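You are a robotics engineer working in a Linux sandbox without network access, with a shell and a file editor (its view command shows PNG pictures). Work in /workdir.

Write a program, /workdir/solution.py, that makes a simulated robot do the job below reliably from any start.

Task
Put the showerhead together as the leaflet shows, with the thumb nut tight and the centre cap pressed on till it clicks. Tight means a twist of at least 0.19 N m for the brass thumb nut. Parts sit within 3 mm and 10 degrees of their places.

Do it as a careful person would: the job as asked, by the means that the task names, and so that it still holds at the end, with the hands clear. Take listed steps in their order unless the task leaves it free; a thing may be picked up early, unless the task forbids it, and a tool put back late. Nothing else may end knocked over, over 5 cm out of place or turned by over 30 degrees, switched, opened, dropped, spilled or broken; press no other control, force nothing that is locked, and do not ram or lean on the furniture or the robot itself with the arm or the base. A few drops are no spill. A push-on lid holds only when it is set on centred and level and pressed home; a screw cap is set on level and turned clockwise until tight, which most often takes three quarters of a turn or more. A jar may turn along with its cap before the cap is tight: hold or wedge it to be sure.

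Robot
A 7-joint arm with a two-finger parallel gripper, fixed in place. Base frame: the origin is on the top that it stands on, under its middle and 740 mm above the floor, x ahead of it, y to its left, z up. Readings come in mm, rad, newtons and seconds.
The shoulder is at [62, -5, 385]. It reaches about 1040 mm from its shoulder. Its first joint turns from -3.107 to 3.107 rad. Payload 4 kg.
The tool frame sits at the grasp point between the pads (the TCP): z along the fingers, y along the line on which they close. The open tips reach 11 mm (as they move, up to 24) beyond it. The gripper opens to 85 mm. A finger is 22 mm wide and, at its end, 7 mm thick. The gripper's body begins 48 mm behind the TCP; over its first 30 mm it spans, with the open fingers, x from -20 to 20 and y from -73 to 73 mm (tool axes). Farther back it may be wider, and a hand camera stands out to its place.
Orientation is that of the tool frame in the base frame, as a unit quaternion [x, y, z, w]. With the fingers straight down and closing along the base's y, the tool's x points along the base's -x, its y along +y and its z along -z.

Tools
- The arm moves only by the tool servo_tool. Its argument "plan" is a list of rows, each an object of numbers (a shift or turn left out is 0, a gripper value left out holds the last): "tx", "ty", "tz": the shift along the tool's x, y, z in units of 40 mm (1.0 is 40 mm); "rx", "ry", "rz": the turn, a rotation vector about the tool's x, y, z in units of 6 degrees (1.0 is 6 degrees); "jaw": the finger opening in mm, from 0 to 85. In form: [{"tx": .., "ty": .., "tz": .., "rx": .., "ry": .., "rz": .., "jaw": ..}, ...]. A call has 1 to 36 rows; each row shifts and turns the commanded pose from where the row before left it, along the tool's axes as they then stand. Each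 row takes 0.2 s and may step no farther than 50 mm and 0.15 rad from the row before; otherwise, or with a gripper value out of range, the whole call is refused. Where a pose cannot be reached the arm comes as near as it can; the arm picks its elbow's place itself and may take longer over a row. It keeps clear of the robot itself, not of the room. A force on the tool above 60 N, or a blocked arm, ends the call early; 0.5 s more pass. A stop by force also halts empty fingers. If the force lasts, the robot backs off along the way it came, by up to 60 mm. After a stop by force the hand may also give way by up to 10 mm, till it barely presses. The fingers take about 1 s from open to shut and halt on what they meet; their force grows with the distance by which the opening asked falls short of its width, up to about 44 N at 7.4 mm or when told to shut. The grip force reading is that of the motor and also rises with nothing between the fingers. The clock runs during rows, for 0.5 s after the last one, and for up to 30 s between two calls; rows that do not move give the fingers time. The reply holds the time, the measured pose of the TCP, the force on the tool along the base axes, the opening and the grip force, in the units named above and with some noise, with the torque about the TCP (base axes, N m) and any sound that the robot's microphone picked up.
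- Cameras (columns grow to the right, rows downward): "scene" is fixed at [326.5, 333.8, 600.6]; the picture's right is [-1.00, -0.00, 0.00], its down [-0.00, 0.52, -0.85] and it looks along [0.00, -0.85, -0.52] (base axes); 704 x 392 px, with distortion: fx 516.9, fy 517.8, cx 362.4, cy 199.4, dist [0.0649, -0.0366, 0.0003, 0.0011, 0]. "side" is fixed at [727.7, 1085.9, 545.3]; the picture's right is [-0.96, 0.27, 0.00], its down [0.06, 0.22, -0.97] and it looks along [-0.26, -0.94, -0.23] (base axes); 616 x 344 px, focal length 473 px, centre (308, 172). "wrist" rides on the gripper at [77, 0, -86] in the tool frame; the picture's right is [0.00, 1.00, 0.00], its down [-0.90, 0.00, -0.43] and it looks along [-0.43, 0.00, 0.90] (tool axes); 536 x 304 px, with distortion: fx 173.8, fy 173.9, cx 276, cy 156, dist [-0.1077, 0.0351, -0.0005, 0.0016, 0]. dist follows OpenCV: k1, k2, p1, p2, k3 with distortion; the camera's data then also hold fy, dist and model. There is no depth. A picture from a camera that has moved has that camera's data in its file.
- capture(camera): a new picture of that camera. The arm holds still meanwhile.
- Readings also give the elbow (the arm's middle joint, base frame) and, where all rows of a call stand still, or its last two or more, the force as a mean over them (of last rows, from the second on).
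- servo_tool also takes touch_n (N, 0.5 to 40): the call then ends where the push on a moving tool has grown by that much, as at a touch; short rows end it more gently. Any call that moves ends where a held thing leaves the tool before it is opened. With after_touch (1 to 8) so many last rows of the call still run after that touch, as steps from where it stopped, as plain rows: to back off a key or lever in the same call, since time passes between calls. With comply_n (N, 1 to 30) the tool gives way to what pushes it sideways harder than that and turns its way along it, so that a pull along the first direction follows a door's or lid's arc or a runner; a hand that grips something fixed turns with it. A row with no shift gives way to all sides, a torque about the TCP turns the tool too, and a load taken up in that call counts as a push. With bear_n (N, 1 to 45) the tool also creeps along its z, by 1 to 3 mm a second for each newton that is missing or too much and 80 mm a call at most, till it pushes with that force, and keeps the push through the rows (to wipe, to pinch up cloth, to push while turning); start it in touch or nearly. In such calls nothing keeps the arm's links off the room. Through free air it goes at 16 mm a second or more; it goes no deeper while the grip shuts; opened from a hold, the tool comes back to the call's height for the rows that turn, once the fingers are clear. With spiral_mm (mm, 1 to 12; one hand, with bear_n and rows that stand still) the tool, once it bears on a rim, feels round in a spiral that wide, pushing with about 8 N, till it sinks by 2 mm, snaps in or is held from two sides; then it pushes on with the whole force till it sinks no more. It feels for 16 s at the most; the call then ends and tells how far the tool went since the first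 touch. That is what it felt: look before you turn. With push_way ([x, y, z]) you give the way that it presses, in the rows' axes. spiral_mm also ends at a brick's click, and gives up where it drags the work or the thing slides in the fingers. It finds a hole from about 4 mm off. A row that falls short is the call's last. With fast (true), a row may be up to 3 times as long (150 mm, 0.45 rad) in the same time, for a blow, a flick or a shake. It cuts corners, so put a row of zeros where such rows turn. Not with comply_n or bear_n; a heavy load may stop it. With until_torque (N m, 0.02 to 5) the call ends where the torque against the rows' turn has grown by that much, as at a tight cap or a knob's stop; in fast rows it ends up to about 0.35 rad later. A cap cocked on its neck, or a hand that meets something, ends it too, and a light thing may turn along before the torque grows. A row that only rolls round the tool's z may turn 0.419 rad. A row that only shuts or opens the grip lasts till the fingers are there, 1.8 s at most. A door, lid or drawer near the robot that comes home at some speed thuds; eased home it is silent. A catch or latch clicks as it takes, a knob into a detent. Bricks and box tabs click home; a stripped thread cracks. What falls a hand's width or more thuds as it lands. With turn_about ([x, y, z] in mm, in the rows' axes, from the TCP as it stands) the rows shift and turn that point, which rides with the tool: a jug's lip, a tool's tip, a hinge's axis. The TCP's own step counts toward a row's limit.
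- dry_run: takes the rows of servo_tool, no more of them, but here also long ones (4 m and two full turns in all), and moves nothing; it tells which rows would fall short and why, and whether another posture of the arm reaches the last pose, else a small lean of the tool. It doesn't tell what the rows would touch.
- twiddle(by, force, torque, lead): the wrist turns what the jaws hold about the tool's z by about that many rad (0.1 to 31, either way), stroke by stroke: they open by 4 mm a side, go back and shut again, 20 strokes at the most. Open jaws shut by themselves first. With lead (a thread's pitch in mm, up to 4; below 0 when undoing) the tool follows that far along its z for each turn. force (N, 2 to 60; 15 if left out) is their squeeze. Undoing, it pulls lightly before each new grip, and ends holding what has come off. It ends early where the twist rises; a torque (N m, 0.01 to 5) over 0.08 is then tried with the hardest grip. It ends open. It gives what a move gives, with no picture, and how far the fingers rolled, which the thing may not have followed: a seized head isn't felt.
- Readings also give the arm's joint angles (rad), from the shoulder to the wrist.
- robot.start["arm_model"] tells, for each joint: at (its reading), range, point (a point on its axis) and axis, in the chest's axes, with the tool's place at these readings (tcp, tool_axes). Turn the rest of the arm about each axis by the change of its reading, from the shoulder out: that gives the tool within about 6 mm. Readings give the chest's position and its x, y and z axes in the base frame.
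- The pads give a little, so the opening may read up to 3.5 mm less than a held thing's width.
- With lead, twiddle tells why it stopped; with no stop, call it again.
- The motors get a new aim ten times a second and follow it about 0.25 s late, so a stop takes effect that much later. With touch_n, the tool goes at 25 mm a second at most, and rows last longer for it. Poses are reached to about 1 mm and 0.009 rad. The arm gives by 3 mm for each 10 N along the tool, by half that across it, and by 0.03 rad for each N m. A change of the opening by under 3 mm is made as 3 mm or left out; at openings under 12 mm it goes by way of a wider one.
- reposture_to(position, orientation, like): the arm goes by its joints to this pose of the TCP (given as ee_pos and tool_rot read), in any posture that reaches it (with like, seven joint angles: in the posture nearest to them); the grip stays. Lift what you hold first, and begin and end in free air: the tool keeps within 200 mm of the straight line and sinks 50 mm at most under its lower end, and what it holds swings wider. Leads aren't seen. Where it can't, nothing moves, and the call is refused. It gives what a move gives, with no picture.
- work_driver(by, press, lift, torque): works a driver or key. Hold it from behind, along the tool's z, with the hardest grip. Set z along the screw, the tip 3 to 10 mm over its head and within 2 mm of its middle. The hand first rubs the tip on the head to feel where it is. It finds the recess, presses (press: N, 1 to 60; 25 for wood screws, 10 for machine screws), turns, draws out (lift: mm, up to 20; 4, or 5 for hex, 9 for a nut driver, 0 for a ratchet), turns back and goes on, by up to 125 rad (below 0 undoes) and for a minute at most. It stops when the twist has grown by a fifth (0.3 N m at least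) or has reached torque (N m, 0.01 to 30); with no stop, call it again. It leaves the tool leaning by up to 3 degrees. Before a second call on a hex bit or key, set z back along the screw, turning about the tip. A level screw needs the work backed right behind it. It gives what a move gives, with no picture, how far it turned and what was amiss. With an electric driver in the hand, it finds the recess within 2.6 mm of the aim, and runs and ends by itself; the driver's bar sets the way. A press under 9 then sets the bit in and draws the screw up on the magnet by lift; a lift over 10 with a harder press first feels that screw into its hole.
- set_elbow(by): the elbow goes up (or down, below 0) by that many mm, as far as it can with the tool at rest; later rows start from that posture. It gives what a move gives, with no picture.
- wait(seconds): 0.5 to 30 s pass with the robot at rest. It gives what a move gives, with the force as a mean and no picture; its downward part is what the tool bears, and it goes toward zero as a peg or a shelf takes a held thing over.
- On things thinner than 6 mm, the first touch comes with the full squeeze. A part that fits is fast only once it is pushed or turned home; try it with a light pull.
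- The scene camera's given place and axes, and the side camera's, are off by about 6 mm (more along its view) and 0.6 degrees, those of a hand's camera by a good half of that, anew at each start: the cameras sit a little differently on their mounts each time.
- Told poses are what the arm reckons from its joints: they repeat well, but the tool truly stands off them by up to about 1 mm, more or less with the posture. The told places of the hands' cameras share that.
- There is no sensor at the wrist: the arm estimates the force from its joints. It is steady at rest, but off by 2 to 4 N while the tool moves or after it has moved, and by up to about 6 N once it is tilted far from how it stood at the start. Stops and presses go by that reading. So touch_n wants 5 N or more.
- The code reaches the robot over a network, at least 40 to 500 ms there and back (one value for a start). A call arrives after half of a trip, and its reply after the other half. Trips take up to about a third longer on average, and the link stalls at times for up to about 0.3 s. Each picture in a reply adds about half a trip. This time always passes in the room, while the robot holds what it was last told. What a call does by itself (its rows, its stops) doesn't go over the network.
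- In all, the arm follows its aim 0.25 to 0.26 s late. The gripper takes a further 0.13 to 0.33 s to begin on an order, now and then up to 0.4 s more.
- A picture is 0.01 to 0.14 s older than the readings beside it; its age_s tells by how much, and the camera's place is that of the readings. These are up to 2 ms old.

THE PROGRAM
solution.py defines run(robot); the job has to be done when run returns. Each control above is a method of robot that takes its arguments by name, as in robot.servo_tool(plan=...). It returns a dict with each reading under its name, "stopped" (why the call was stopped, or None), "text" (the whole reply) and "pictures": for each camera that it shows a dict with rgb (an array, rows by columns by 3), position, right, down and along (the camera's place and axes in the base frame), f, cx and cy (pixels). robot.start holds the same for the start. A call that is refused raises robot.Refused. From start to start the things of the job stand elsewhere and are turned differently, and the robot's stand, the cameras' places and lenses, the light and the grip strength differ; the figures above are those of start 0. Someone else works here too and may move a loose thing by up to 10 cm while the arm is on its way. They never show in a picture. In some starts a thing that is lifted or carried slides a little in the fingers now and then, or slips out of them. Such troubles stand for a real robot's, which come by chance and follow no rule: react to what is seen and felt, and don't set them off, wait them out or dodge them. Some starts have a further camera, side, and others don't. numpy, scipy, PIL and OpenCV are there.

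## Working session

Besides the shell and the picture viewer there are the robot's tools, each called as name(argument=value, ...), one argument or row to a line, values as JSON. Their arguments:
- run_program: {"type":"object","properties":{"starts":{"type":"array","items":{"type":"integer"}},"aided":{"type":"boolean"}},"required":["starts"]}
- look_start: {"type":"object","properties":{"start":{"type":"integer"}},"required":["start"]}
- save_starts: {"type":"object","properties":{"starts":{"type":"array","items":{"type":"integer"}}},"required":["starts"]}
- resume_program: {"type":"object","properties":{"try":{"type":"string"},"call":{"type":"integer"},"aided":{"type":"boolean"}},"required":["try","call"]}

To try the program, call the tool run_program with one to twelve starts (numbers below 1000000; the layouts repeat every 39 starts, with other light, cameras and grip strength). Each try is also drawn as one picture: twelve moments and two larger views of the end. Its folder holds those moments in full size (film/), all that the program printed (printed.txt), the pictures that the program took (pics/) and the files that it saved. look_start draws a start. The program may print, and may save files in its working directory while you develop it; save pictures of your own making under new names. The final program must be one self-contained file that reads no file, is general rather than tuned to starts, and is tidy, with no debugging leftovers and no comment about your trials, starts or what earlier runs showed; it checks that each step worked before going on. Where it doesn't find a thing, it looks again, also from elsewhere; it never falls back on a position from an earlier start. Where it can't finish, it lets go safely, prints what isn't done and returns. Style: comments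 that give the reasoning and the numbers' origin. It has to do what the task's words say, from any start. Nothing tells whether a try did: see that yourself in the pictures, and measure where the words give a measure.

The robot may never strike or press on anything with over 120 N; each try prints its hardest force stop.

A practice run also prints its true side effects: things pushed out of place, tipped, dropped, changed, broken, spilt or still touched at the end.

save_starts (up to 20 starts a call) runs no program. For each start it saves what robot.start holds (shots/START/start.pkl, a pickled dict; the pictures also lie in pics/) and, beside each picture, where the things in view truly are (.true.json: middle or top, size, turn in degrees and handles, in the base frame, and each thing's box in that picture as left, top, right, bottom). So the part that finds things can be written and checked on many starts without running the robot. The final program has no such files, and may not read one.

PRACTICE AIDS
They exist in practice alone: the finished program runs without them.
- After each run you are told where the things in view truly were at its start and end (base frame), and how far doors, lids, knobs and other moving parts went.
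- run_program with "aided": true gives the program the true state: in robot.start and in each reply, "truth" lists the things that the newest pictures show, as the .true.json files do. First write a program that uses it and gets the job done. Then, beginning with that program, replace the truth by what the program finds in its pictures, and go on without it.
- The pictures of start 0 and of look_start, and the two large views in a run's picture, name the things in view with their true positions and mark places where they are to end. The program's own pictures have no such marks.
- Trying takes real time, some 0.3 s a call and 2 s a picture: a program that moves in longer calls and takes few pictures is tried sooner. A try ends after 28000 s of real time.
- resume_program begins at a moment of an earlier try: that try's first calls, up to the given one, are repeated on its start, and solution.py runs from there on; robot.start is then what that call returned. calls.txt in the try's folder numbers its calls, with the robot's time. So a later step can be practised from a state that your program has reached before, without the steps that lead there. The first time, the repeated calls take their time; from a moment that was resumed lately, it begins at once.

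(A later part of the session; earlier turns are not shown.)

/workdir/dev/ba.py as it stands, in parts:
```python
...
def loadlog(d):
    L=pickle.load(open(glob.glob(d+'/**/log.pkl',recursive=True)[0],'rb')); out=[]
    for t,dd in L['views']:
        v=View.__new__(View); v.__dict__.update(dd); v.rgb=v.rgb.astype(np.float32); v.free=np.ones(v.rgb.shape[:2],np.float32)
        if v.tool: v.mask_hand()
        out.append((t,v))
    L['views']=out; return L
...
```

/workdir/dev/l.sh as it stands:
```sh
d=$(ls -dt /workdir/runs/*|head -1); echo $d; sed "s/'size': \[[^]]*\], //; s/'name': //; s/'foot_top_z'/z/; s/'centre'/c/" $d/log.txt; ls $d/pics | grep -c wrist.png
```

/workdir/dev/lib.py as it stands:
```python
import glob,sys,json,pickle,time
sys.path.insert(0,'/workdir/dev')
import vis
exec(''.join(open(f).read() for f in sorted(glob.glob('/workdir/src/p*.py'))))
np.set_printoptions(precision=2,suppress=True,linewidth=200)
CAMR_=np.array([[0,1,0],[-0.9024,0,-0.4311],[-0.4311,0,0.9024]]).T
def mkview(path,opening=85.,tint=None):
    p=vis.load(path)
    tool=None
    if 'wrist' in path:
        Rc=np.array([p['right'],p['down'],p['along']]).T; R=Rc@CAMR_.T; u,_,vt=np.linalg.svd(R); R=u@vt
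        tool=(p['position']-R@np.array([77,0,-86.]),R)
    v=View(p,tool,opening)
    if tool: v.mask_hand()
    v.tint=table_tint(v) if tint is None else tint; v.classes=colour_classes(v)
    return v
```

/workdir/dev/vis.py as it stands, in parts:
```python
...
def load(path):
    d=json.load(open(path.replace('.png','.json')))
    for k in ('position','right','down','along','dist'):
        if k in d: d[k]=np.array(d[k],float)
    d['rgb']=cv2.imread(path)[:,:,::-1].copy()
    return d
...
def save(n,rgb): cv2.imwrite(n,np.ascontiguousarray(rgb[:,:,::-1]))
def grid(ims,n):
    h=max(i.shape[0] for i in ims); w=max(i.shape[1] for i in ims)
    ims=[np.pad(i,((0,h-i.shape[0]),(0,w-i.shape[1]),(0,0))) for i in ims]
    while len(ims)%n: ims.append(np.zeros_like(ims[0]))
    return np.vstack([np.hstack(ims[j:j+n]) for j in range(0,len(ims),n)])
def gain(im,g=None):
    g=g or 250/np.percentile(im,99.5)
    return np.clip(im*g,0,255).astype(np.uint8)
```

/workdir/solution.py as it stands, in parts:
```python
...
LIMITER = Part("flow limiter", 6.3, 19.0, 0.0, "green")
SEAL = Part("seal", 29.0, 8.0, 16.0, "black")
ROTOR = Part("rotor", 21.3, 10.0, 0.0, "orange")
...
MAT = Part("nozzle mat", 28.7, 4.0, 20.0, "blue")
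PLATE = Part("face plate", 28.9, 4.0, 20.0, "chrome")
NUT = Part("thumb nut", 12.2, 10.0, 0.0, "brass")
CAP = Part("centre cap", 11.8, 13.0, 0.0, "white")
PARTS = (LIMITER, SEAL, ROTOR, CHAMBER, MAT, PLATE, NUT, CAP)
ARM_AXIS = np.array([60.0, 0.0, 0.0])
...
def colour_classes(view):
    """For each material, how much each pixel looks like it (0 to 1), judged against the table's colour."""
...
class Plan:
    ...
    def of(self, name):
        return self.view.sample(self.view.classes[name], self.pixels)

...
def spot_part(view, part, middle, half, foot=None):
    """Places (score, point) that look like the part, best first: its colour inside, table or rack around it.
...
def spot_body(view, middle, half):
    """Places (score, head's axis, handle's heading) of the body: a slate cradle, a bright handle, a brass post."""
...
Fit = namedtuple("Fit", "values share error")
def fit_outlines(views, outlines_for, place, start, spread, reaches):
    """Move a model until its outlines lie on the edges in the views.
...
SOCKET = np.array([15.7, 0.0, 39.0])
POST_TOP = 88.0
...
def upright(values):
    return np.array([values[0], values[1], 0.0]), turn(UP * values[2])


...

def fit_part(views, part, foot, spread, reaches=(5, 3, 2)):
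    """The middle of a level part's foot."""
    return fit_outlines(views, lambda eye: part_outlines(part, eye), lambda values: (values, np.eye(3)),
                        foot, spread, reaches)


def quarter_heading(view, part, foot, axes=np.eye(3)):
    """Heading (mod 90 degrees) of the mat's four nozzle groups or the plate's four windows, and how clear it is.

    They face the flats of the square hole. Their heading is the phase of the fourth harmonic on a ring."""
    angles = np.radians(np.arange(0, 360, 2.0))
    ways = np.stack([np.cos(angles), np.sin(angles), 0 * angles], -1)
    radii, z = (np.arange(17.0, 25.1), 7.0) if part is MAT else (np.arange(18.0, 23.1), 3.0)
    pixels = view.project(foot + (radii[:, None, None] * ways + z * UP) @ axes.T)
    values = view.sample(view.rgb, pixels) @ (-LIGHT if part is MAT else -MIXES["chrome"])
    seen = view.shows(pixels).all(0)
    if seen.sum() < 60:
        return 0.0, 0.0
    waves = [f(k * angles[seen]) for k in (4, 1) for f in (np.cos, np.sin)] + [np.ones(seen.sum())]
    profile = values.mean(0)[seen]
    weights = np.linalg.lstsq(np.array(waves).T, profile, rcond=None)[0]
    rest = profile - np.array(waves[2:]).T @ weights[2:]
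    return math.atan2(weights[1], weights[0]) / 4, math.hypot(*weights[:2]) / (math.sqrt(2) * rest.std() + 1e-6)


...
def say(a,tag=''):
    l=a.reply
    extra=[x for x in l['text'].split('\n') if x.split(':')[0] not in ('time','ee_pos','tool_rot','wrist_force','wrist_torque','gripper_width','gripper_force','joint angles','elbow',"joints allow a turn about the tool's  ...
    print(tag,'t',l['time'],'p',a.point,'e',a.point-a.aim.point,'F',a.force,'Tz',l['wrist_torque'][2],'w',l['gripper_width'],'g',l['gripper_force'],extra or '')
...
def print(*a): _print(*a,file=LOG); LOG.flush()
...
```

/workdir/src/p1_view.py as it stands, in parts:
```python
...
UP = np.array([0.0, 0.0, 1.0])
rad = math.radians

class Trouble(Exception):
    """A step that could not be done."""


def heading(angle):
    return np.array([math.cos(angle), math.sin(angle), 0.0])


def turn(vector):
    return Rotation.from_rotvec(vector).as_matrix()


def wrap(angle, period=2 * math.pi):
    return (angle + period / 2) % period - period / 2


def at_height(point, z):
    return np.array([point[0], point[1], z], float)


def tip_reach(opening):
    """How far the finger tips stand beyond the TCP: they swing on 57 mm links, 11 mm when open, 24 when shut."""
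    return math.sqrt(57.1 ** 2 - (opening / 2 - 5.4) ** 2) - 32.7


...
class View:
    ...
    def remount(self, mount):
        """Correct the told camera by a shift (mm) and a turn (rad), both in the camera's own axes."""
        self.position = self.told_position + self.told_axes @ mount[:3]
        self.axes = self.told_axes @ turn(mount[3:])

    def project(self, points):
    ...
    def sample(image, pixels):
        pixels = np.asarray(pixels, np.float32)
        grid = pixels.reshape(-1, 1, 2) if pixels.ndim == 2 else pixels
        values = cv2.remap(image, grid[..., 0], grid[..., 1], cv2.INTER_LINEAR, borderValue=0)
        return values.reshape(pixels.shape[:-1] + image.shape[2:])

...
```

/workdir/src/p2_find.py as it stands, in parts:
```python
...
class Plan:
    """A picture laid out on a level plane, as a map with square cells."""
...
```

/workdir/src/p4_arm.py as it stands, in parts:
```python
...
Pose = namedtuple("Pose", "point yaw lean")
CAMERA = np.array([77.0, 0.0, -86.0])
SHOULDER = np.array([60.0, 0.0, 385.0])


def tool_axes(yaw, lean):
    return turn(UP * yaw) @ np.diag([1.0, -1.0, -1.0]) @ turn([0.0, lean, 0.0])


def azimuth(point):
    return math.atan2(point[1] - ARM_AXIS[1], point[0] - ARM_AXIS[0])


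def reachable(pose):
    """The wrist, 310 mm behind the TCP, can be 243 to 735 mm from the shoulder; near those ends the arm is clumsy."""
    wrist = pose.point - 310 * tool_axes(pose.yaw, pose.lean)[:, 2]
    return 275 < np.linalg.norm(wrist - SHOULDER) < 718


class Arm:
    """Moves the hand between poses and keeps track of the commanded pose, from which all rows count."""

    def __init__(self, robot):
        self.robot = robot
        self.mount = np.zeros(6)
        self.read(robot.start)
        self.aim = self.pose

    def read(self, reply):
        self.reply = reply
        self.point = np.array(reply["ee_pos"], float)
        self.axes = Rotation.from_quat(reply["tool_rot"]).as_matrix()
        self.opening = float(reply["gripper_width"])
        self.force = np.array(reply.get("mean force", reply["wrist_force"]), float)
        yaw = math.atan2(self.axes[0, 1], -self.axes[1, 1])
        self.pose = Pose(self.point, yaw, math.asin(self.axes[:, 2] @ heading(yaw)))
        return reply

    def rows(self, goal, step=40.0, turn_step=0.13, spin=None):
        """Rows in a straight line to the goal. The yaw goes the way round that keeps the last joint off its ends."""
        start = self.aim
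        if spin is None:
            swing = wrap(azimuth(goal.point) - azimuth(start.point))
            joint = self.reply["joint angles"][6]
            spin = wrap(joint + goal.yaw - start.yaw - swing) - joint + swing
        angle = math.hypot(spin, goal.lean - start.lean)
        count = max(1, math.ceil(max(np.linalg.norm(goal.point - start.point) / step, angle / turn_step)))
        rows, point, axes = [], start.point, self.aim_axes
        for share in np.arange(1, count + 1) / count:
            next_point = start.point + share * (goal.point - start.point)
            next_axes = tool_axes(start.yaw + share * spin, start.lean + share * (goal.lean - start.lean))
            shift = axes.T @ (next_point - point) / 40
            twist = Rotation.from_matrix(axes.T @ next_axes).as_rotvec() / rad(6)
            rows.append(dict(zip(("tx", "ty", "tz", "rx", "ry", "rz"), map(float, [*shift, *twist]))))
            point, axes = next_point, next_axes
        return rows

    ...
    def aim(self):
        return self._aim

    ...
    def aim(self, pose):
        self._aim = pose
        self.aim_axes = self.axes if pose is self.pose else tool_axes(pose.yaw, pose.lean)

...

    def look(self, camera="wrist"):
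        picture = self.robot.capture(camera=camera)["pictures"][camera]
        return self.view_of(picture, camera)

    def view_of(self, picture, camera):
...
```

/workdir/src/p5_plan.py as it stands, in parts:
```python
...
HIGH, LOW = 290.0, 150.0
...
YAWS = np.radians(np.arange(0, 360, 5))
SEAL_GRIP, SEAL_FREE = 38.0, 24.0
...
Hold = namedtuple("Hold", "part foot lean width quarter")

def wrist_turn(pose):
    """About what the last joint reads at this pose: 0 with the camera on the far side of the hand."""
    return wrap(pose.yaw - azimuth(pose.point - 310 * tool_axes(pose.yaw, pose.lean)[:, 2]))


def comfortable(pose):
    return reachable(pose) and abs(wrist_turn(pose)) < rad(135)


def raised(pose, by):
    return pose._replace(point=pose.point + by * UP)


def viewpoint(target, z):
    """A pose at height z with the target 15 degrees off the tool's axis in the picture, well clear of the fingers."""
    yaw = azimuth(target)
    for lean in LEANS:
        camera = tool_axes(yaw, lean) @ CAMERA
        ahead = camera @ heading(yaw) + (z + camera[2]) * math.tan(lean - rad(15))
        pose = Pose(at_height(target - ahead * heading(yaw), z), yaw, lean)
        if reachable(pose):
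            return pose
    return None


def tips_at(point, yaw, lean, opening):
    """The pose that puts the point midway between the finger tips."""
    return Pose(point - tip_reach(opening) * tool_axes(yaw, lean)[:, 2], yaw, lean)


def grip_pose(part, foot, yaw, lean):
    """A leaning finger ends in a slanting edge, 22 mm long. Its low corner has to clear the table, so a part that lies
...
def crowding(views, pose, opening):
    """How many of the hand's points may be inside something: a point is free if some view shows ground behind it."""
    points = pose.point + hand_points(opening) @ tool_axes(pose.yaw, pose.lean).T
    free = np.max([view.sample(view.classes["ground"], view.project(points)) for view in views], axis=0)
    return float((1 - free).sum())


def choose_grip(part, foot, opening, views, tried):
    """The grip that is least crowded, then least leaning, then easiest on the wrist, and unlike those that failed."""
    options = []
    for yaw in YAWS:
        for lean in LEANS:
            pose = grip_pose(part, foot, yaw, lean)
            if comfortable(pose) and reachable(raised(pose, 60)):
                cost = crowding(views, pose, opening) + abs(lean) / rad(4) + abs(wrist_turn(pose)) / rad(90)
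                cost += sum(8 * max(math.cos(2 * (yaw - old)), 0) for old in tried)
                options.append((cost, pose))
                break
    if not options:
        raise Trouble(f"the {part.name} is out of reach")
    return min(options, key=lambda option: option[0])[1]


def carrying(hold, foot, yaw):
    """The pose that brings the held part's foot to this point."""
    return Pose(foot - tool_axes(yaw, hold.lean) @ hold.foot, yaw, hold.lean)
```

```bash
cd /workdir; python3 - <<'EOF'
s=open('src/p4_arm.py').read()
old=s[s.index('    def rows(self'):s.index('    def look(self')]
new='''    def take_aim(self, pose=None):
        """Note where the arm is commanded to be. After a stop that is where it stands."""
        self.aim = pose or self.pose
        self.aim_axes = tool_axes(pose.yaw, pose.lean) if pose else self.axes

    def rows(self, goal, step):
        """Rows in a straight line to the goal. The yaw goes the way round that keeps the last joint off its ends."""
        start, joint = self.aim, self.reply["joint angles"][6]
        swing = wrap(azimuth(wrist_of(goal)) - azimuth(wrist_of(start)))
        spin = wrap(joint + goal.yaw - start.yaw - swing) - joint + swing
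        angle = math.hypot(spin, goal.lean - start.lean)
        count = max(1, math.ceil(max(np.linalg.norm(goal.point - start.point) / step, angle / 0.13)))
        rows, point, axes = [], start.point, self.aim_axes
        for share in np.arange(1, count + 1) / count:
            next_point = start.point + share * (goal.point - start.point)
            next_axes = tool_axes(start.yaw + share * spin, start.lean + share * (goal.lean - start.lean))
            shift = axes.T @ (next_point - point) / 40
            twist = Rotation.from_matrix(axes.T @ next_axes).as_rotvec() / rad(6)
            rows.append(dict(zip(("tx", "ty", "tz", "rx", "ry", "rz"), map(float, [*shift, *twist]))))
            point, axes = next_point, next_axes
        return rows

    def servo(self, rows, **options):
        """Run the rows; True if they ran to their end."""
        for first in range(0, len(rows), 36):
            self.read(self.robot.servo_tool(plan=rows[first:first + 36], **options))
            if self.reply["stopped"]:
                self.take_aim()
                return False
        return True

    def go(self, goal, step=40.0, jaw=None, **options):
        rows = self.rows(goal, step)
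        if jaw is not None:
            rows[0]["jaw"] = float(jaw)
        if not self.servo(rows, **options):
            return False
        self.take_aim(goal)
        return True

    def shift(self, by, step=40.0, **options):
        return self.go(self.aim._replace(point=self.aim.point + by), step, **options)

    def move(self, goal, step=40.0, jaw=None):
        """A move through free air. If it ends far from its aim, the aim was lost track of, and it is made again."""
        for _ in range(3):
            if not self.go(goal, step, jaw):
                raise Miss(f"the arm was stopped ({self.reply['stopped']})")
            askew = Rotation.from_matrix(self.axes.T @ self.aim_axes).magnitude()
            if np.linalg.norm(self.point - goal.point) < 3.5 and askew < 0.025:
                return
            self.servo(STILL * 2)
            self.take_aim()
        raise Miss("the arm does not reach its pose")

    def travel(self, goal, z, jaw=None):
        """Up to height z if lower, across to above the goal, and to the goal."""
        if self.point[2] < z - 5:
            self.move(raised(self.aim, z - self.aim.point[2]))
        if goal.point[2] < z - 5:
            self.move(raised(goal, z - goal.point[2]), jaw=jaw)
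        self.move(goal, jaw=jaw)

    def settle(self, goal):
        """Friction in the joints leaves the hand up to 1 mm off its aim: aim off by as much the other way."""
        for _ in range(4):
            miss = (goal.point - self.point) * [1, 1, 0]
            if np.linalg.norm(miss) < 0.35:
                return
            self.shift(0.8 * miss)

    def sink(self, z, push=8.0, step=5.0):
        """Straight down until the TCP is at height z (True) or the push has grown by so many newtons (False)."""
        return self.shift((z - self.aim.point[2]) * UP, step, touch_n=push)

    def roll(self, angle, step=0.4, **options):
        """Turn about the tool's axis, clockwise from above."""
        count = math.ceil(abs(angle) / step)
        if not self.servo([{"rz": angle / count / rad(6)}] * count, **options):
            return False
        self.aim = self.aim._replace(yaw=self.aim.yaw - angle)
        self.aim_axes = self.aim_axes @ turn(UP * angle)
        return True

    def set_jaw(self, opening):
        self.servo([{"jaw": float(opening)}] + STILL * 2)

    def heard(self, *sounds):
        return any(sound in self.reply["text"] for sound in sounds)

'''
s=s.replace(old,new)
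s=s.replace("        self.aim = self.pose\n\n    def read","        self.take_aim()\n\n    def read")
s=s.replace('''def reachable(pose):
    """The wrist, 310 mm behind the TCP, can be 243 to 735 mm from the shoulder; near those ends the arm is clumsy."""
    wrist = pose.point - 310 * tool_axes(pose.yaw, pose.lean)[:, 2]
    return 275 < np.linalg.norm(wrist - SHOULDER) < 718
''','''def raised(pose, by):
    return pose._replace(point=pose.point + by * UP)


def wrist_of(pose):
    return pose.point - 310 * (math.sin(pose.lean) * heading(pose.yaw) - math.cos(pose.lean) * UP)


def wrist_turn(pose):
    """About what the last joint reads at this pose: 0 with the camera on the far side of the hand."""
    return wrap(pose.yaw - azimuth(wrist_of(pose)))


def reachable(pose):
    """The wrist can be 243 to 735 mm from the shoulder and turn 175 degrees each way; near those ends it is clumsy."""
    return 275 < np.linalg.norm(wrist_of(pose) - SHOULDER) < 718 and abs(wrist_turn(pose)) < rad(140)
''')
s=s.replace('''SHOULDER = np.array([60.0, 0.0, 385.0])
''','''SHOULDER = np.array([60.0, 0.0, 385.0])
STILL = [{"tx": 0.0}]
''')
open('src/p4_arm.py','w').write(s)
s=open('src/p5_plan.py').read()
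s=s.replace(s[s.index('def wrist_turn'):s.index('def viewpoint')],'').replace('comfortable(pose)','reachable(pose)')
open('src/p5_plan.py','w').write(s)
s=open('src/p1_view.py').read()
s=s.replace('''class Trouble(Exception):
    """A step that could not be done."""
''','''class Trouble(Exception):
    """A step that cannot be done."""


class Miss(Trouble):
    """An attempt that failed and may be made again."""
''')
open('src/p1_view.py','w').write(s)
EOF
cat > src/p6_job.py <<'EOF'


# Poses for measuring the camera's mount: turn from the azimuth (degrees), distance back from the post and height (mm).
CALIBRATION = ((0, 60, 130), (-90, 60, 130), (-90, 0, 130), (0, 0, 130), (90, 0, 130), (90, 60, 130))
THREAD_START, THREAD_PITCH = 79.1, 1.25


class Job:
    def __init__(self, robot):
        self.arm = Arm(robot)
        self.cameras = [name for name in robot.start["pictures"] if name != "wrist"]
        self.overviews = [self.arm.view_of(picture, name) for name, picture in robot.start["pictures"].items()]
        self.origin, self.yaw = None, None
        self.hold = None

    # ---- Finding things

    def look_at(self, target, z):
        pose = viewpoint(target, z)
        if pose is None:
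            return None
        self.arm.travel(pose, z, jaw=85)
        return self.arm.look()

    def guesses(self, spot):
        """Places worth a look, as spot(view) finds them: in the pictures at hand, in new ones, then from elsewhere."""
        def best_of(views):
            places = []
            for found in sorted((found for view in views for found in spot(view)), key=lambda found: -found[0]):
                if all(np.linalg.norm(found[1] - place) > 70 for place in places):
                    places.append(found[1])
            return places[:3]

        yield from best_of(self.overviews)
        yield from best_of([self.arm.look(name) for name in self.cameras])
        for place in table_places(self.overviews):
            if self.look_at(place, HIGH):
                yield from best_of([self.arm.look(name) for name in self.cameras + ["wrist"]])

    def find_body(self):
        """Find the body, and on its cradle measure how the wrist camera sits on its mount."""
        for guess in self.guesses(lambda view: spot_body(view, ARM_AXIS, 950)):
            view = self.look_at(guess, HIGH)
            for _, point, yaw in spot_body(view, guess, 200) if view else []:
                fit = fit_outlines([view], cradle_outlines, upright, [*point[:2], yaw], [30, 30, 0.2], [10, 6, 3, 2])
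                if fit.share > 0.6 and self.calibrate(view, fit.values):
                    self.overviews.append(view)
                    return
        raise Trouble("the body was not found")

    def calibrate(self, first, values):
        """The cradle stands still while the hand turns over it, so a fit to all views also gives the camera's mount."""
        post, views = at_height(values, 0.0), [first]
        for degrees, back, z in CALIBRATION:
            yaw = azimuth(post) + rad(degrees)
            self.arm.move(Pose(at_height(post - back * heading(yaw), z), yaw, 0.0))
            views.append(self.arm.look())

        def place(values):
            for view in views:
                view.remount(values[3:])
            return upright(values)

        fit = fit_outlines(views, body_outlines, place, [*values, *np.zeros(6)],
                           [10, 10, 0.1, 3, 3, 4, 0.006, 0.006, 0.006], [7, 5, 3, 2, 2])
        if fit.share < 0.7:
            return False
        self.origin, self.yaw, self.arm.mount = at_height(fit.values, 0.0), fit.values[2], fit.values[3:]
        return True

    def off_body(self, point):
        """How far a point is from the line that runs from the post to the handle's end."""
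        offset, along = at_height(point, 0.0) - self.origin, heading(self.yaw)
        return float(np.linalg.norm(offset - np.clip(offset @ along, 0, 235) * along))

    def spot(self, view, part, middle, half):
        return [found for found in spot_part(view, part, middle, half) if self.off_body(found[1]) > 20]

    def locate(self, part):
        """The middle of the part's foot, and the views of it."""
        for guess in self.guesses(lambda view: self.spot(view, part, ARM_AXIS, 950)):
            high = self.look_at(guess, HIGH)
            # It may have been moved by 100 mm, and the fixed cameras tell its place to about 25 mm.
            for _, point in self.spot(high, part, guess, 150)[:2] if high else []:
                low = self.look_at(point, LOW)
                for _, place in self.spot(low, part, point, 130)[:2] if low else []:
                    fit = max((fit_part([low], part, at_height(place, z), [10, 10, 0.01]) for z in {0.0, part.rest}),
                              key=lambda fit: fit.share)
                    if fit.share > 0.6:
                        return fit.values, [high, low]
        raise Trouble(f"the {part.name} was not found")

    # ---- Taking a part

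    def pick(self, part, tried):
        arm = self.arm
        foot, views = self.locate(part)
        opening = SEAL_FREE if part is SEAL else 2 * part.radius + 13
        pose = choose_grip(part, foot, opening, views, tried)
        offset = self.limiter_offset(pose) if part is LIMITER else 0.0
        arm.travel(raised(pose, 45), LOW, jaw=opening)
        views.append(arm.look())
        fit = fit_part(views[-1:], part, foot, [5, 5, 0.01])
        if fit.share < 0.5 or np.linalg.norm(fit.values - foot) > 4:
            raise Miss(f"the {part.name} is no longer where it was")
        foot = (foot + fit.values) / 2
        quarter = quarter_heading(views[-1], part, foot)[0] - pose.yaw if part in (MAT, PLATE) else 0.0
        pose = grip_pose(part, foot + offset * heading(pose.yaw), pose.yaw, pose.lean)
        tried.append(pose.yaw)
        arm.move(raised(pose, part.height + 8), step=15)
        arm.settle(pose)
        if not arm.sink(pose.point[2]) and arm.point[2] > pose.point[2] + 2:
            raise Miss(f"the fingers met something at the {part.name}")
        if abs(arm.point[2] - pose.point[2]) > 0.5:
            arm.shift((pose.point[2] - arm.point[2]) * UP)
        held = (foot - arm.point) @ arm.axes * [1, 0, 1]
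        arm.set_jaw(grip_opening(part))
        self.hold = Hold(part, held, pose.lean, arm.opening, quarter)
        if part is not SEAL and abs(arm.opening - 2 * part.radius) > 3:
            raise Miss(f"the {part.name} is not between the fingers")
        self.see_held()
        arm.shift(20 * UP, step=8)

    def limiter_offset(self, pose):
        """The fingers are wider than the gap between post and limiter, so they take it off their middle: by so many
        mm along the hand's yaw. The hand will lean away from the post, which fixes the side."""
        return 3.5 if pose.lean <= 0 else -3.5

    def see_held(self):
        hold, arm = self.hold, self.arm
        expected = arm.point + arm.axes @ hold.foot
        fit = fit_part([arm.look()], hold.part, expected, [5, 5, 0.01])
        return (fit.values - arm.point) @ arm.axes, fit.share

    # ---- Fitting it

    def seat_of(self, part):
        return at_height(self.origin + (SOCKET[0] * heading(self.yaw) if part is LIMITER else 0.0), part.seat)

    def placing_yaw(self):
        """Of the yaws that suit the held part, the reachable one that is easiest on the wrist."""
        hold = self.hold
        if hold.part is LIMITER:
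            yaws = [self.yaw + (0.0 if hold.foot[0] < 0 else math.pi)]
            yaws = [self.yaw + (0.0 if hold.lean <= 0 else math.pi)]
        elif hold.part is SEAL:
            # The fingers stand inside the ring, to either side of the limiter.
            yaws = self.yaw + np.radians([0, 180])
        elif hold.part in (MAT, PLATE):
            yaws = self.yaw - hold.quarter + np.radians([0, 90, 180, 270])
        else:
            yaws = YAWS
        poses = [carrying(hold, self.seat_of(hold.part), yaw) for yaw in yaws]
        return min(poses, key=lambda pose: abs(wrist_turn(pose)) + 10 * (not reachable(pose))).yaw

    def bring(self):
        """Carry the held part to above its seat, with a look at it on the way."""
        arm, part = self.arm, self.hold.part
        yaw, seat = self.placing_yaw(), self.seat_of(part)
        above = at_height(seat, POST_TOP + 7)
        # Seen from the camera, the part stands out against the table 70 mm behind it: keep that off the cradle.
        stops = [above + 70 * heading(angle) for angle in YAWS[::3]]
        stop = max(stops, key=lambda point: min(self.off_body(point - 70 * heading(yaw)), 100)
                   - 0.1 * np.linalg.norm(point - arm.point) - 1000 * (not reachable(carrying(self.hold, point, yaw))))
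        pose = carrying(self.hold, stop, yaw)
        arm.travel(pose, pose.point[2])
        if abs(arm.opening - self.hold.width) > 3:
            raise Miss(f"the {part.name} slipped out")
        foot, share = self.see_held()
        if share < 0.25:
            raise Miss(f"the {part.name} is not seen in the hand")
        arm.move(carrying(self.hold, above, yaw))
        return yaw

    def foot_height(self):
        return (self.arm.point + self.arm.axes @ self.hold.foot)[2]

    def lower(self, yaw):
        """Thread the held part down the post until it rests on its seat."""
        arm, part = self.arm, self.hold.part
        seat = self.seat_of(part)
        if part is NUT:
            seat[2] = THREAD_START
        # The tips of limiter and seal come down on the head a little before these parts are home; they drop the rest.
        near = 4.5 if part in (LIMITER, SEAL) else 1.8
        pose = carrying(self.hold, seat, yaw)
        arm.settle(pose)
        if part.seat > POST_TOP - 20 or arm.sink(pose.point[2] + 11):
            arm.settle(pose)
            arm.sink(pose.point[2] - 5, step=2.5)
        for _ in range(2):
            if self.foot_height() < seat[2] + near:
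                return
            arm.servo(STILL * 10, bear_n=12.0, spiral_mm=4.0, push_way=[float(v) for v in -UP @ arm.axes])
            arm.take_aim()
        if self.foot_height() > seat[2] + near:
            raise Miss(f"the {part.name} does not go down to its seat")

    def release(self):
        arm, part = self.arm, self.hold.part
        if part is SEAL:
            # Closing fingers reach further, so the hand first makes room for that.
            arm.shift(1.5 * UP)
            arm.set_jaw(SEAL_FREE + 2)
        else:
            arm.set_jaw(arm.opening + 10)
        self.hold = None
        arm.shift(15 * UP, step=6)
        arm.move(raised(arm.aim, 125 - arm.aim.point[2]), step=25)

    def feel_top(self, part, push=10.0):
        """Press the part home with the finger tips; returns the height of its top."""
        arm = self.arm
        yaw = self.yaw + (0.0 if abs(wrap(self.yaw - azimuth(self.origin))) < math.pi / 2 else math.pi)
        top = self.seat_of(part) + part.height * UP + (6.5 * heading(self.yaw) if part is LIMITER else 0.0)
        pose = tips_at(top, yaw, 0.0, part.feel)
        arm.travel(raised(pose, 125 - pose.point[2]), 125, jaw=part.feel)
        arm.settle(pose)
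        arm.sink(pose.point[2] + 6, step=10) and arm.sink(pose.point[2] - 12, push, step=2.5)
        height = arm.point[2] + tip_reach(arm.opening)* -1
        arm.move(raised(arm.aim, 135 - arm.aim.point[2]), step=25)
        return height

    def screw_down(self):
        """Run the nut down its thread in strokes, with a light grip, and tighten it with the hardest."""
        arm, stroke = self.arm, rad(200)
        start, foot = azimuth(self.origin) + stroke / 2, THREAD_START

        def take(grip):
            pose = tips_at(at_height(self.origin, foot + NUT.depth + 0.5), start, 0.0, 26.0)
            arm.move(pose, step=20)
            arm.settle(pose)
            arm.set_jaw(grip)
            if abs(arm.opening - 2 * NUT.radius) > 3:
                raise Miss("the thumb nut is not on the post")

        arm.move(Pose(at_height(self.origin, 135), start, 0.0), jaw=38)
        for count in range(16):
            take(21)
            if count == 0:
                arm.shift(-2 * UP)
            free = arm.roll(stroke, until_torque=0.13)
            arm.set_jaw(38)
            if not free:
                break
            arm.roll(-stroke)
            foot = max(foot - THREAD_PITCH * stroke / (2 * math.pi), NUT.seat)
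        foot = NUT.seat
        for _ in range(2):
            take(0)
            tight = not arm.roll(stroke / 2, step=0.06, until_torque=0.3)
            arm.set_jaw(38)
        arm.move(raised(arm.aim, 135 - arm.aim.point[2]), step=25)
        return tight

    def press_cap(self):
        arm = self.arm
        arm.sink(arm.aim.point[2] - 16, push=22.0, step=2.0)
        return arm.heard("snap", "click")

    def fit(self, part):
        tried = []
        for _ in range(4):
            try:
                self.pick(part, tried)
                self.lower(self.bring())
                if part is CAP:
                    self.press_cap()
                self.release()
                if part is NUT:
                    self.screw_down()
                top = self.feel_top(part)
                if abs(top - part.seat - part.height) > 2.2:
                    raise Trouble(f"the {part.name} is not home")
                return
            except Miss:
                self.let_go()
        raise Trouble(f"the {part.name} could not be fitted")

    def let_go(self):
        arm = self.arm
        if self.hold:
            self.release()
        arm.move(raised(arm.aim, max(LOW - arm.aim.point[2], 0.0)), step=25)


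def run(robot):
    job, todo = Job(robot), list(PARTS)
    try:
        job.find_body()
        while todo:
            job.fit(todo[0])
            todo.pop(0)
        print("The showerhead is put together.")
    except Trouble as trouble:
        print(f"Stopped: {trouble}. Not fitted: {', '.join(part.name for part in todo)}.")
    job.let_go()
    job.look_at(job.origin, LOW)
EOF
cat >> src/p5_plan.py <<'EOF'


def grip_opening(part):
    """The seal gives way to any grip from outside, but holds on to fingers spread inside it. 7 mm under the width is
    the full squeeze."""
    return SEAL_GRIP if part is SEAL else 0.0 if part is LIMITER else 2 * part.radius - 7


def table_places(views):
    """Places within reach, some 250 mm apart, where a picture shows bare table."""
    places = np.array([ARM_AXIS + reach * heading(angle) for reach, step in ((380, 36), (640, 24))
                       for angle in np.radians(np.arange(-120, 121, step))])
    return places[np.max([view.sample(view.classes["table"], view.project(places)) for view in views], axis=0) > 0.5]
EOF
cat > dev/trace.py <<'EOF'


# ---------------- development tracing
import pickle, traceback, functools
np.set_printoptions(precision=2, suppress=True, linewidth=220)
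LOG = open('log.txt', 'w')
DEPTH = [0]
SHOTS = []
CTX = {'part': None, 'stack': [], 'job': None}
def log(*a):
    print(' ' * DEPTH[0] + ' '.join(str(x) for x in a), file=LOG); LOG.flush()
def brief(x):
    if isinstance(x, Part): return x.name
    if isinstance(x, View): return 'view'
    if isinstance(x, Pose): return f'P({x.point},{math.degrees(wrap(x.yaw)):.0f},{math.degrees(x.lean):.0f})'
    if isinstance(x, Fit): return f'Fit({x.values},{x.share:.2f},{x.error:.2f})'
    if isinstance(x, (list, tuple)): return '[' + ','.join(brief(y) for y in x[:6]) + ']'
    if isinstance(x, (float, np.floating)): return f'{x:.2f}'
    if callable(x): return 'fn'
    return str(x)
def traced(f, name, args=True):
    @functools.wraps(f)
    def g(*a, **k):
        shown = [x for x in a if not isinstance(x, (Job, Arm))]
        if name == 'fit': CTX['part'] = a[1]
        if isinstance(a[0], Job): CTX['job'] = a[0]
        if args: log('>', name, *map(brief, shown), k or '')
        DEPTH[0] += 1; CTX['stack'].append(name)
        try:
            r = f(*a, **k)
        except Exception as e:
            DEPTH[0] -= 1; CTX['stack'].pop(); log('! ', name, repr(e)); raise
        DEPTH[0] -= 1; CTX['stack'].pop()
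        if r is not None: log('<', name, brief(r))
        return r
    return g
for n, f in list(vars(Job).items()):
    if callable(f) and n not in ('__init__', 'guesses', 'off_body', 'seat_of', 'look_at', 'limiter_offset'):
        setattr(Job, n, traced(f, n, n not in ('spot', 'foot_height', 'placing_yaw')))
for n in ('fit_part', 'choose_grip', 'quarter_heading'):
    globals()[n] = traced(globals()[n], n, False)
class Spy:
    def __init__(s, r): s.r = r; s.start = r.start; s.Refused = r.Refused; s.n = 0; s.last = r.start
    def __getattr__(s, name):
        def call(**k):
            l = getattr(s.r, name)(**k); s.n += 1
            if name == 'capture':
                job, part = CTX['job'], CTX['part']
                t = [x for x in l.get('truth') or [] if part and part.name in x['name']]
                pic = l['pictures'][k['camera']]
                SHOTS.append(dict(call=s.n, camera=k['camera'], part=part and part.name, stack=list(CTX['stack']), truth=l.get('truth'),
                    pic={a: b for a, b in pic.items()}, point=job.arm.point, axes=job.arm.axes, opening=job.arm.opening, mount=job.arm.mount,
                    origin=job.origin, yaw=job.yaw, hold=job.hold and tuple(job.hold[1:])))
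                msg = ''
                if t:
                    t = t[0]; foot = np.array([*t['centre'][:2], t['foot_top_z'][0]])
                    msg = f"truth {foot} yaw {t['yaw']} tilt {t['tilt']}" + (f' inhand {(foot - job.arm.point) @ job.arm.axes - job.hold.foot}' if job.hold else '')
                log(f'#{s.n} shot{len(SHOTS) - 1}', k['camera'], msg)
            elif 'ee_pos' in l:
                s.last = l
                extra = [x for x in l['text'].split('\n') if x.split(':')[0] not in ('time', 'ee_pos', 'tool_rot', 'wrist_force', 'wrist_torque', 'gripper_width', 'gripper_force', 'joint angles', 'elbow', "joints allow a turn about the tool's z of", 'chest position', 'chest axes', 'mean force')]
                o = {a: b for a, b in k.items() if a != 'plan'}
                log(f"#{s.n} t{l['time']:.0f} {name[:5]}{len(k.get('plan', []))}", np.array(l['ee_pos']), 'F', np.array(l['wrist_force']), 'Tz', l['wrist_torque'][2], 'w', l['gripper_width'], 'g', l['gripper_force'], f"J3 {l['joint angles'][2]:.2f} J7 {l['joint angles'][6]:.2f} e{l['elbow'][2]:.0f}", o or '', extra or '')
            return l
        return call
_run = run
def run(robot):
    try:
        _run(Spy(robot))
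    except Exception:
        log(traceback.format_exc()); raise
    finally:
        pickle.dump(SHOTS, open('shots.pkl', 'wb'))
EOF
cat > dev/b.sh <<'EOF'
cd /workdir; cat src/p*.py dev/trace.py "$@" > solution.py; python3 -c "import ast;ast.parse(open('solution.py').read())"; python3 -m pyflakes solution.py 2>/dev/null
EOF
sh dev/b.sh; cat > dev/t5.py <<'EOF'
exec(open('/workdir/dev/ba.py').read().split("D0=dict")[0])
ref=pickle.load(open('dev/mounts.pkl','rb'))
for k,s in enumerate((4,0,9,12,13,35)):
    L=loadlog(f'runs/006_start{s}'); tr=json.load(open(f'shots/{s}/pics/000_scene.true.json'))['things']
    sv=dict(L['views'])['survey']; sv.remount(ref[k][3:]); sv.classes=colour_classes(sv)
    for t,v in L['views']:
        for p,T in zip(PARTS,tr):
            if p.name==t:
                v.remount(ref[k][3:]); v.classes=colour_classes(v)
                f=lambda c:[(round(x[0],2),round(np.linalg.norm(x[1][:2]-T['centre'][:2]))) for x in c]
                t0=time.time(); g=choose_grip(p,at_height(T['centre'],p.rest),SEAL_FREE if p is SEAL else 2*p.radius+13,[v,sv],[]); t0=time.time()-t0
                print(s,t[-6:],f(spot_part(v,p,T['centre'],130)),f(spot_part(sv,p,T['centre'],150)),round(math.degrees(wrist_turn(g))),round(math.degrees(g.lean)),round(crowding([v,sv],g,2*p.radius+13),1),round(t0,2))
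EOF
python3 dev/t5.py
```

```text
4 imiter [(0.95, 1)] [(0.49, 2)] 82 0 0.0 0.02
4 seal [(0.38, 1)] [] 94 0 9.2 0.02
4 rotor [(0.27, 1)] [] 107 0 2.0 0.02
4 hamber [(0.94, 2)] [(1.0, 3), (0.28, 96)] 2 0 0.0 0.02
4 le mat [(1.0, 1)] [] -134 -8 3.3 0.02
4  plate [(0.82, 2)] [] -8 20 1.1 0.03
4 mb nut [(0.82, 1)] [(0.51, 2)] 48 0 0.0 0.02
0 imiter [(0.93, 1)] [(0.87, 2)] 57 0 0.0 0.02
0 seal [(0.36, 1)] [] 132 0 2.0 0.02
0 rotor [(0.41, 2)] [] 34 0 1.0 0.02
0 le mat [(1.0, 1)] [] 112 0 3.3 0.02
0  plate [(0.78, 2)] [] 44 4 3.0 0.02
9 seal [(0.42, 3)] [] 74 0 4.5 0.02
9 rotor [(0.61, 1)] [(0.89, 5)] 80 0 0.0 0.02
9 le mat [(1.0, 3)] [] 90 0 3.1 0.02
9  plate [(0.86, 1), (0.33, 67), (0.31, 131), (0.28, 104)] [] -120 -8 2.4 0.02
9 re cap [(1.0, 1)] [(0.97, 2)] 0 0 0.0 0.02
12 imiter [(0.98, 1)] [(0.56, 2)] 48 0 0.0 0.02
12 seal [(0.36, 1)] [] -88 0 9.1 0.02
12 rotor [(0.31, 1)] [(0.63, 2)] -87 0 2.0 0.02
12 hamber [(0.92, 2), (0.48, 135), (0.48, 162)] [(0.98, 0), (0.47, 130), (0.36, 173)] -139 0 3.1 0.02
12 le mat [(1.0, 1)] [] -139 -8 5.0 0.02
12  plate [(0.89, 1)] [] -18 20 4.1 0.03
12 mb nut [(0.91, 1)] [(0.88, 2)] 2 0 0.0 0.02
12 re cap [(1.0, 1)] [(0.97, 2), (0.72, 44), (0.33, 83)] -72 0 0.0 0.02
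13 imiter [(0.99, 1)] [(0.88, 3)] -121 0 2.3 0.02
13 seal [(0.39, 1)] [] -35 0 0.0 0.02
13 rotor [(0.59, 4)] [(0.54, 2)] 20 0 0.0 0.02
13 hamber [(0.94, 2), (0.33, 162)] [] 2 28 0.0 0.03
13 le mat [(1.0, 1)] [(1.0, 2)] -34 0 0.0 0.02
13  plate [(0.84, 1), (0.3, 162)] [(0.46, 3), (0.36, 133)] -15 0 0.0 0.02
13 mb nut [(0.99, 2)] [(0.95, 2)] -98 0 9.0 0.02
13 re cap [(1.0, 1)] [(0.99, 2)] -85 0 3.0 0.02
35 imiter [(0.99, 1)] [(0.73, 2)] 31 0 0.0 0.02
35 seal [(0.46, 1)] [] 94 0 7.4 0.02
35 rotor [(0.37, 3)] [(0.65, 2)] 0 0 0.0 0.02
35 hamber [(0.91, 1)] [(0.99, 5), (0.28, 98)] -2 0 0.0 0.02
35 le mat [(1.0, 3)] [] 140 -16 2.4 0.03
35  plate [(0.75, 1)] [] 5 28 0.2 0.03
35 mb nut [(0.92, 1)] [(0.69, 2)] 62 0 0.0 0.02
35 re cap [(1.0, 1), (0.58, 55), (0.53, 72)] [(0.96, 2), (0.29, 91), (0.27, 59), (0.26, 96)] -30 0 0.0 0.02
```

```bash
cd /workdir; cat > dev/t6.py <<'EOF'
exec(open('/workdir/dev/ba.py').read().split("D0=dict")[0])
ref=pickle.load(open('dev/mounts.pkl','rb')); tiles=[]
for k,s in enumerate((4,0,9,12,13,35)):
    if s not in (4,12,35): continue
    L=loadlog(f'runs/006_start{s}'); tr=json.load(open(f'shots/{s}/pics/000_scene.true.json'))['things']
    for t,v in L['views']:
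        for p,T in zip(PARTS,tr):
            if p.name==t and p in (SEAL,ROTOR,PLATE):
                v.remount(ref[k][3:]); v.classes=colour_classes(v)
                P=Plan(v,T['centre'],70,p.rest+p.height*.7,0.6)
                tiles+=[vis.gain(v.sample(v.rgb,P.pixels),1.4),(np.stack([P.of(p.colour),P.of('table'),P.of('oak')],-1)*255).astype(np.uint8)]
vis.save('dev/a.png',vis.grid(tiles,6))
EOF
python3 dev/t6.py
```

```text
(no output)
```

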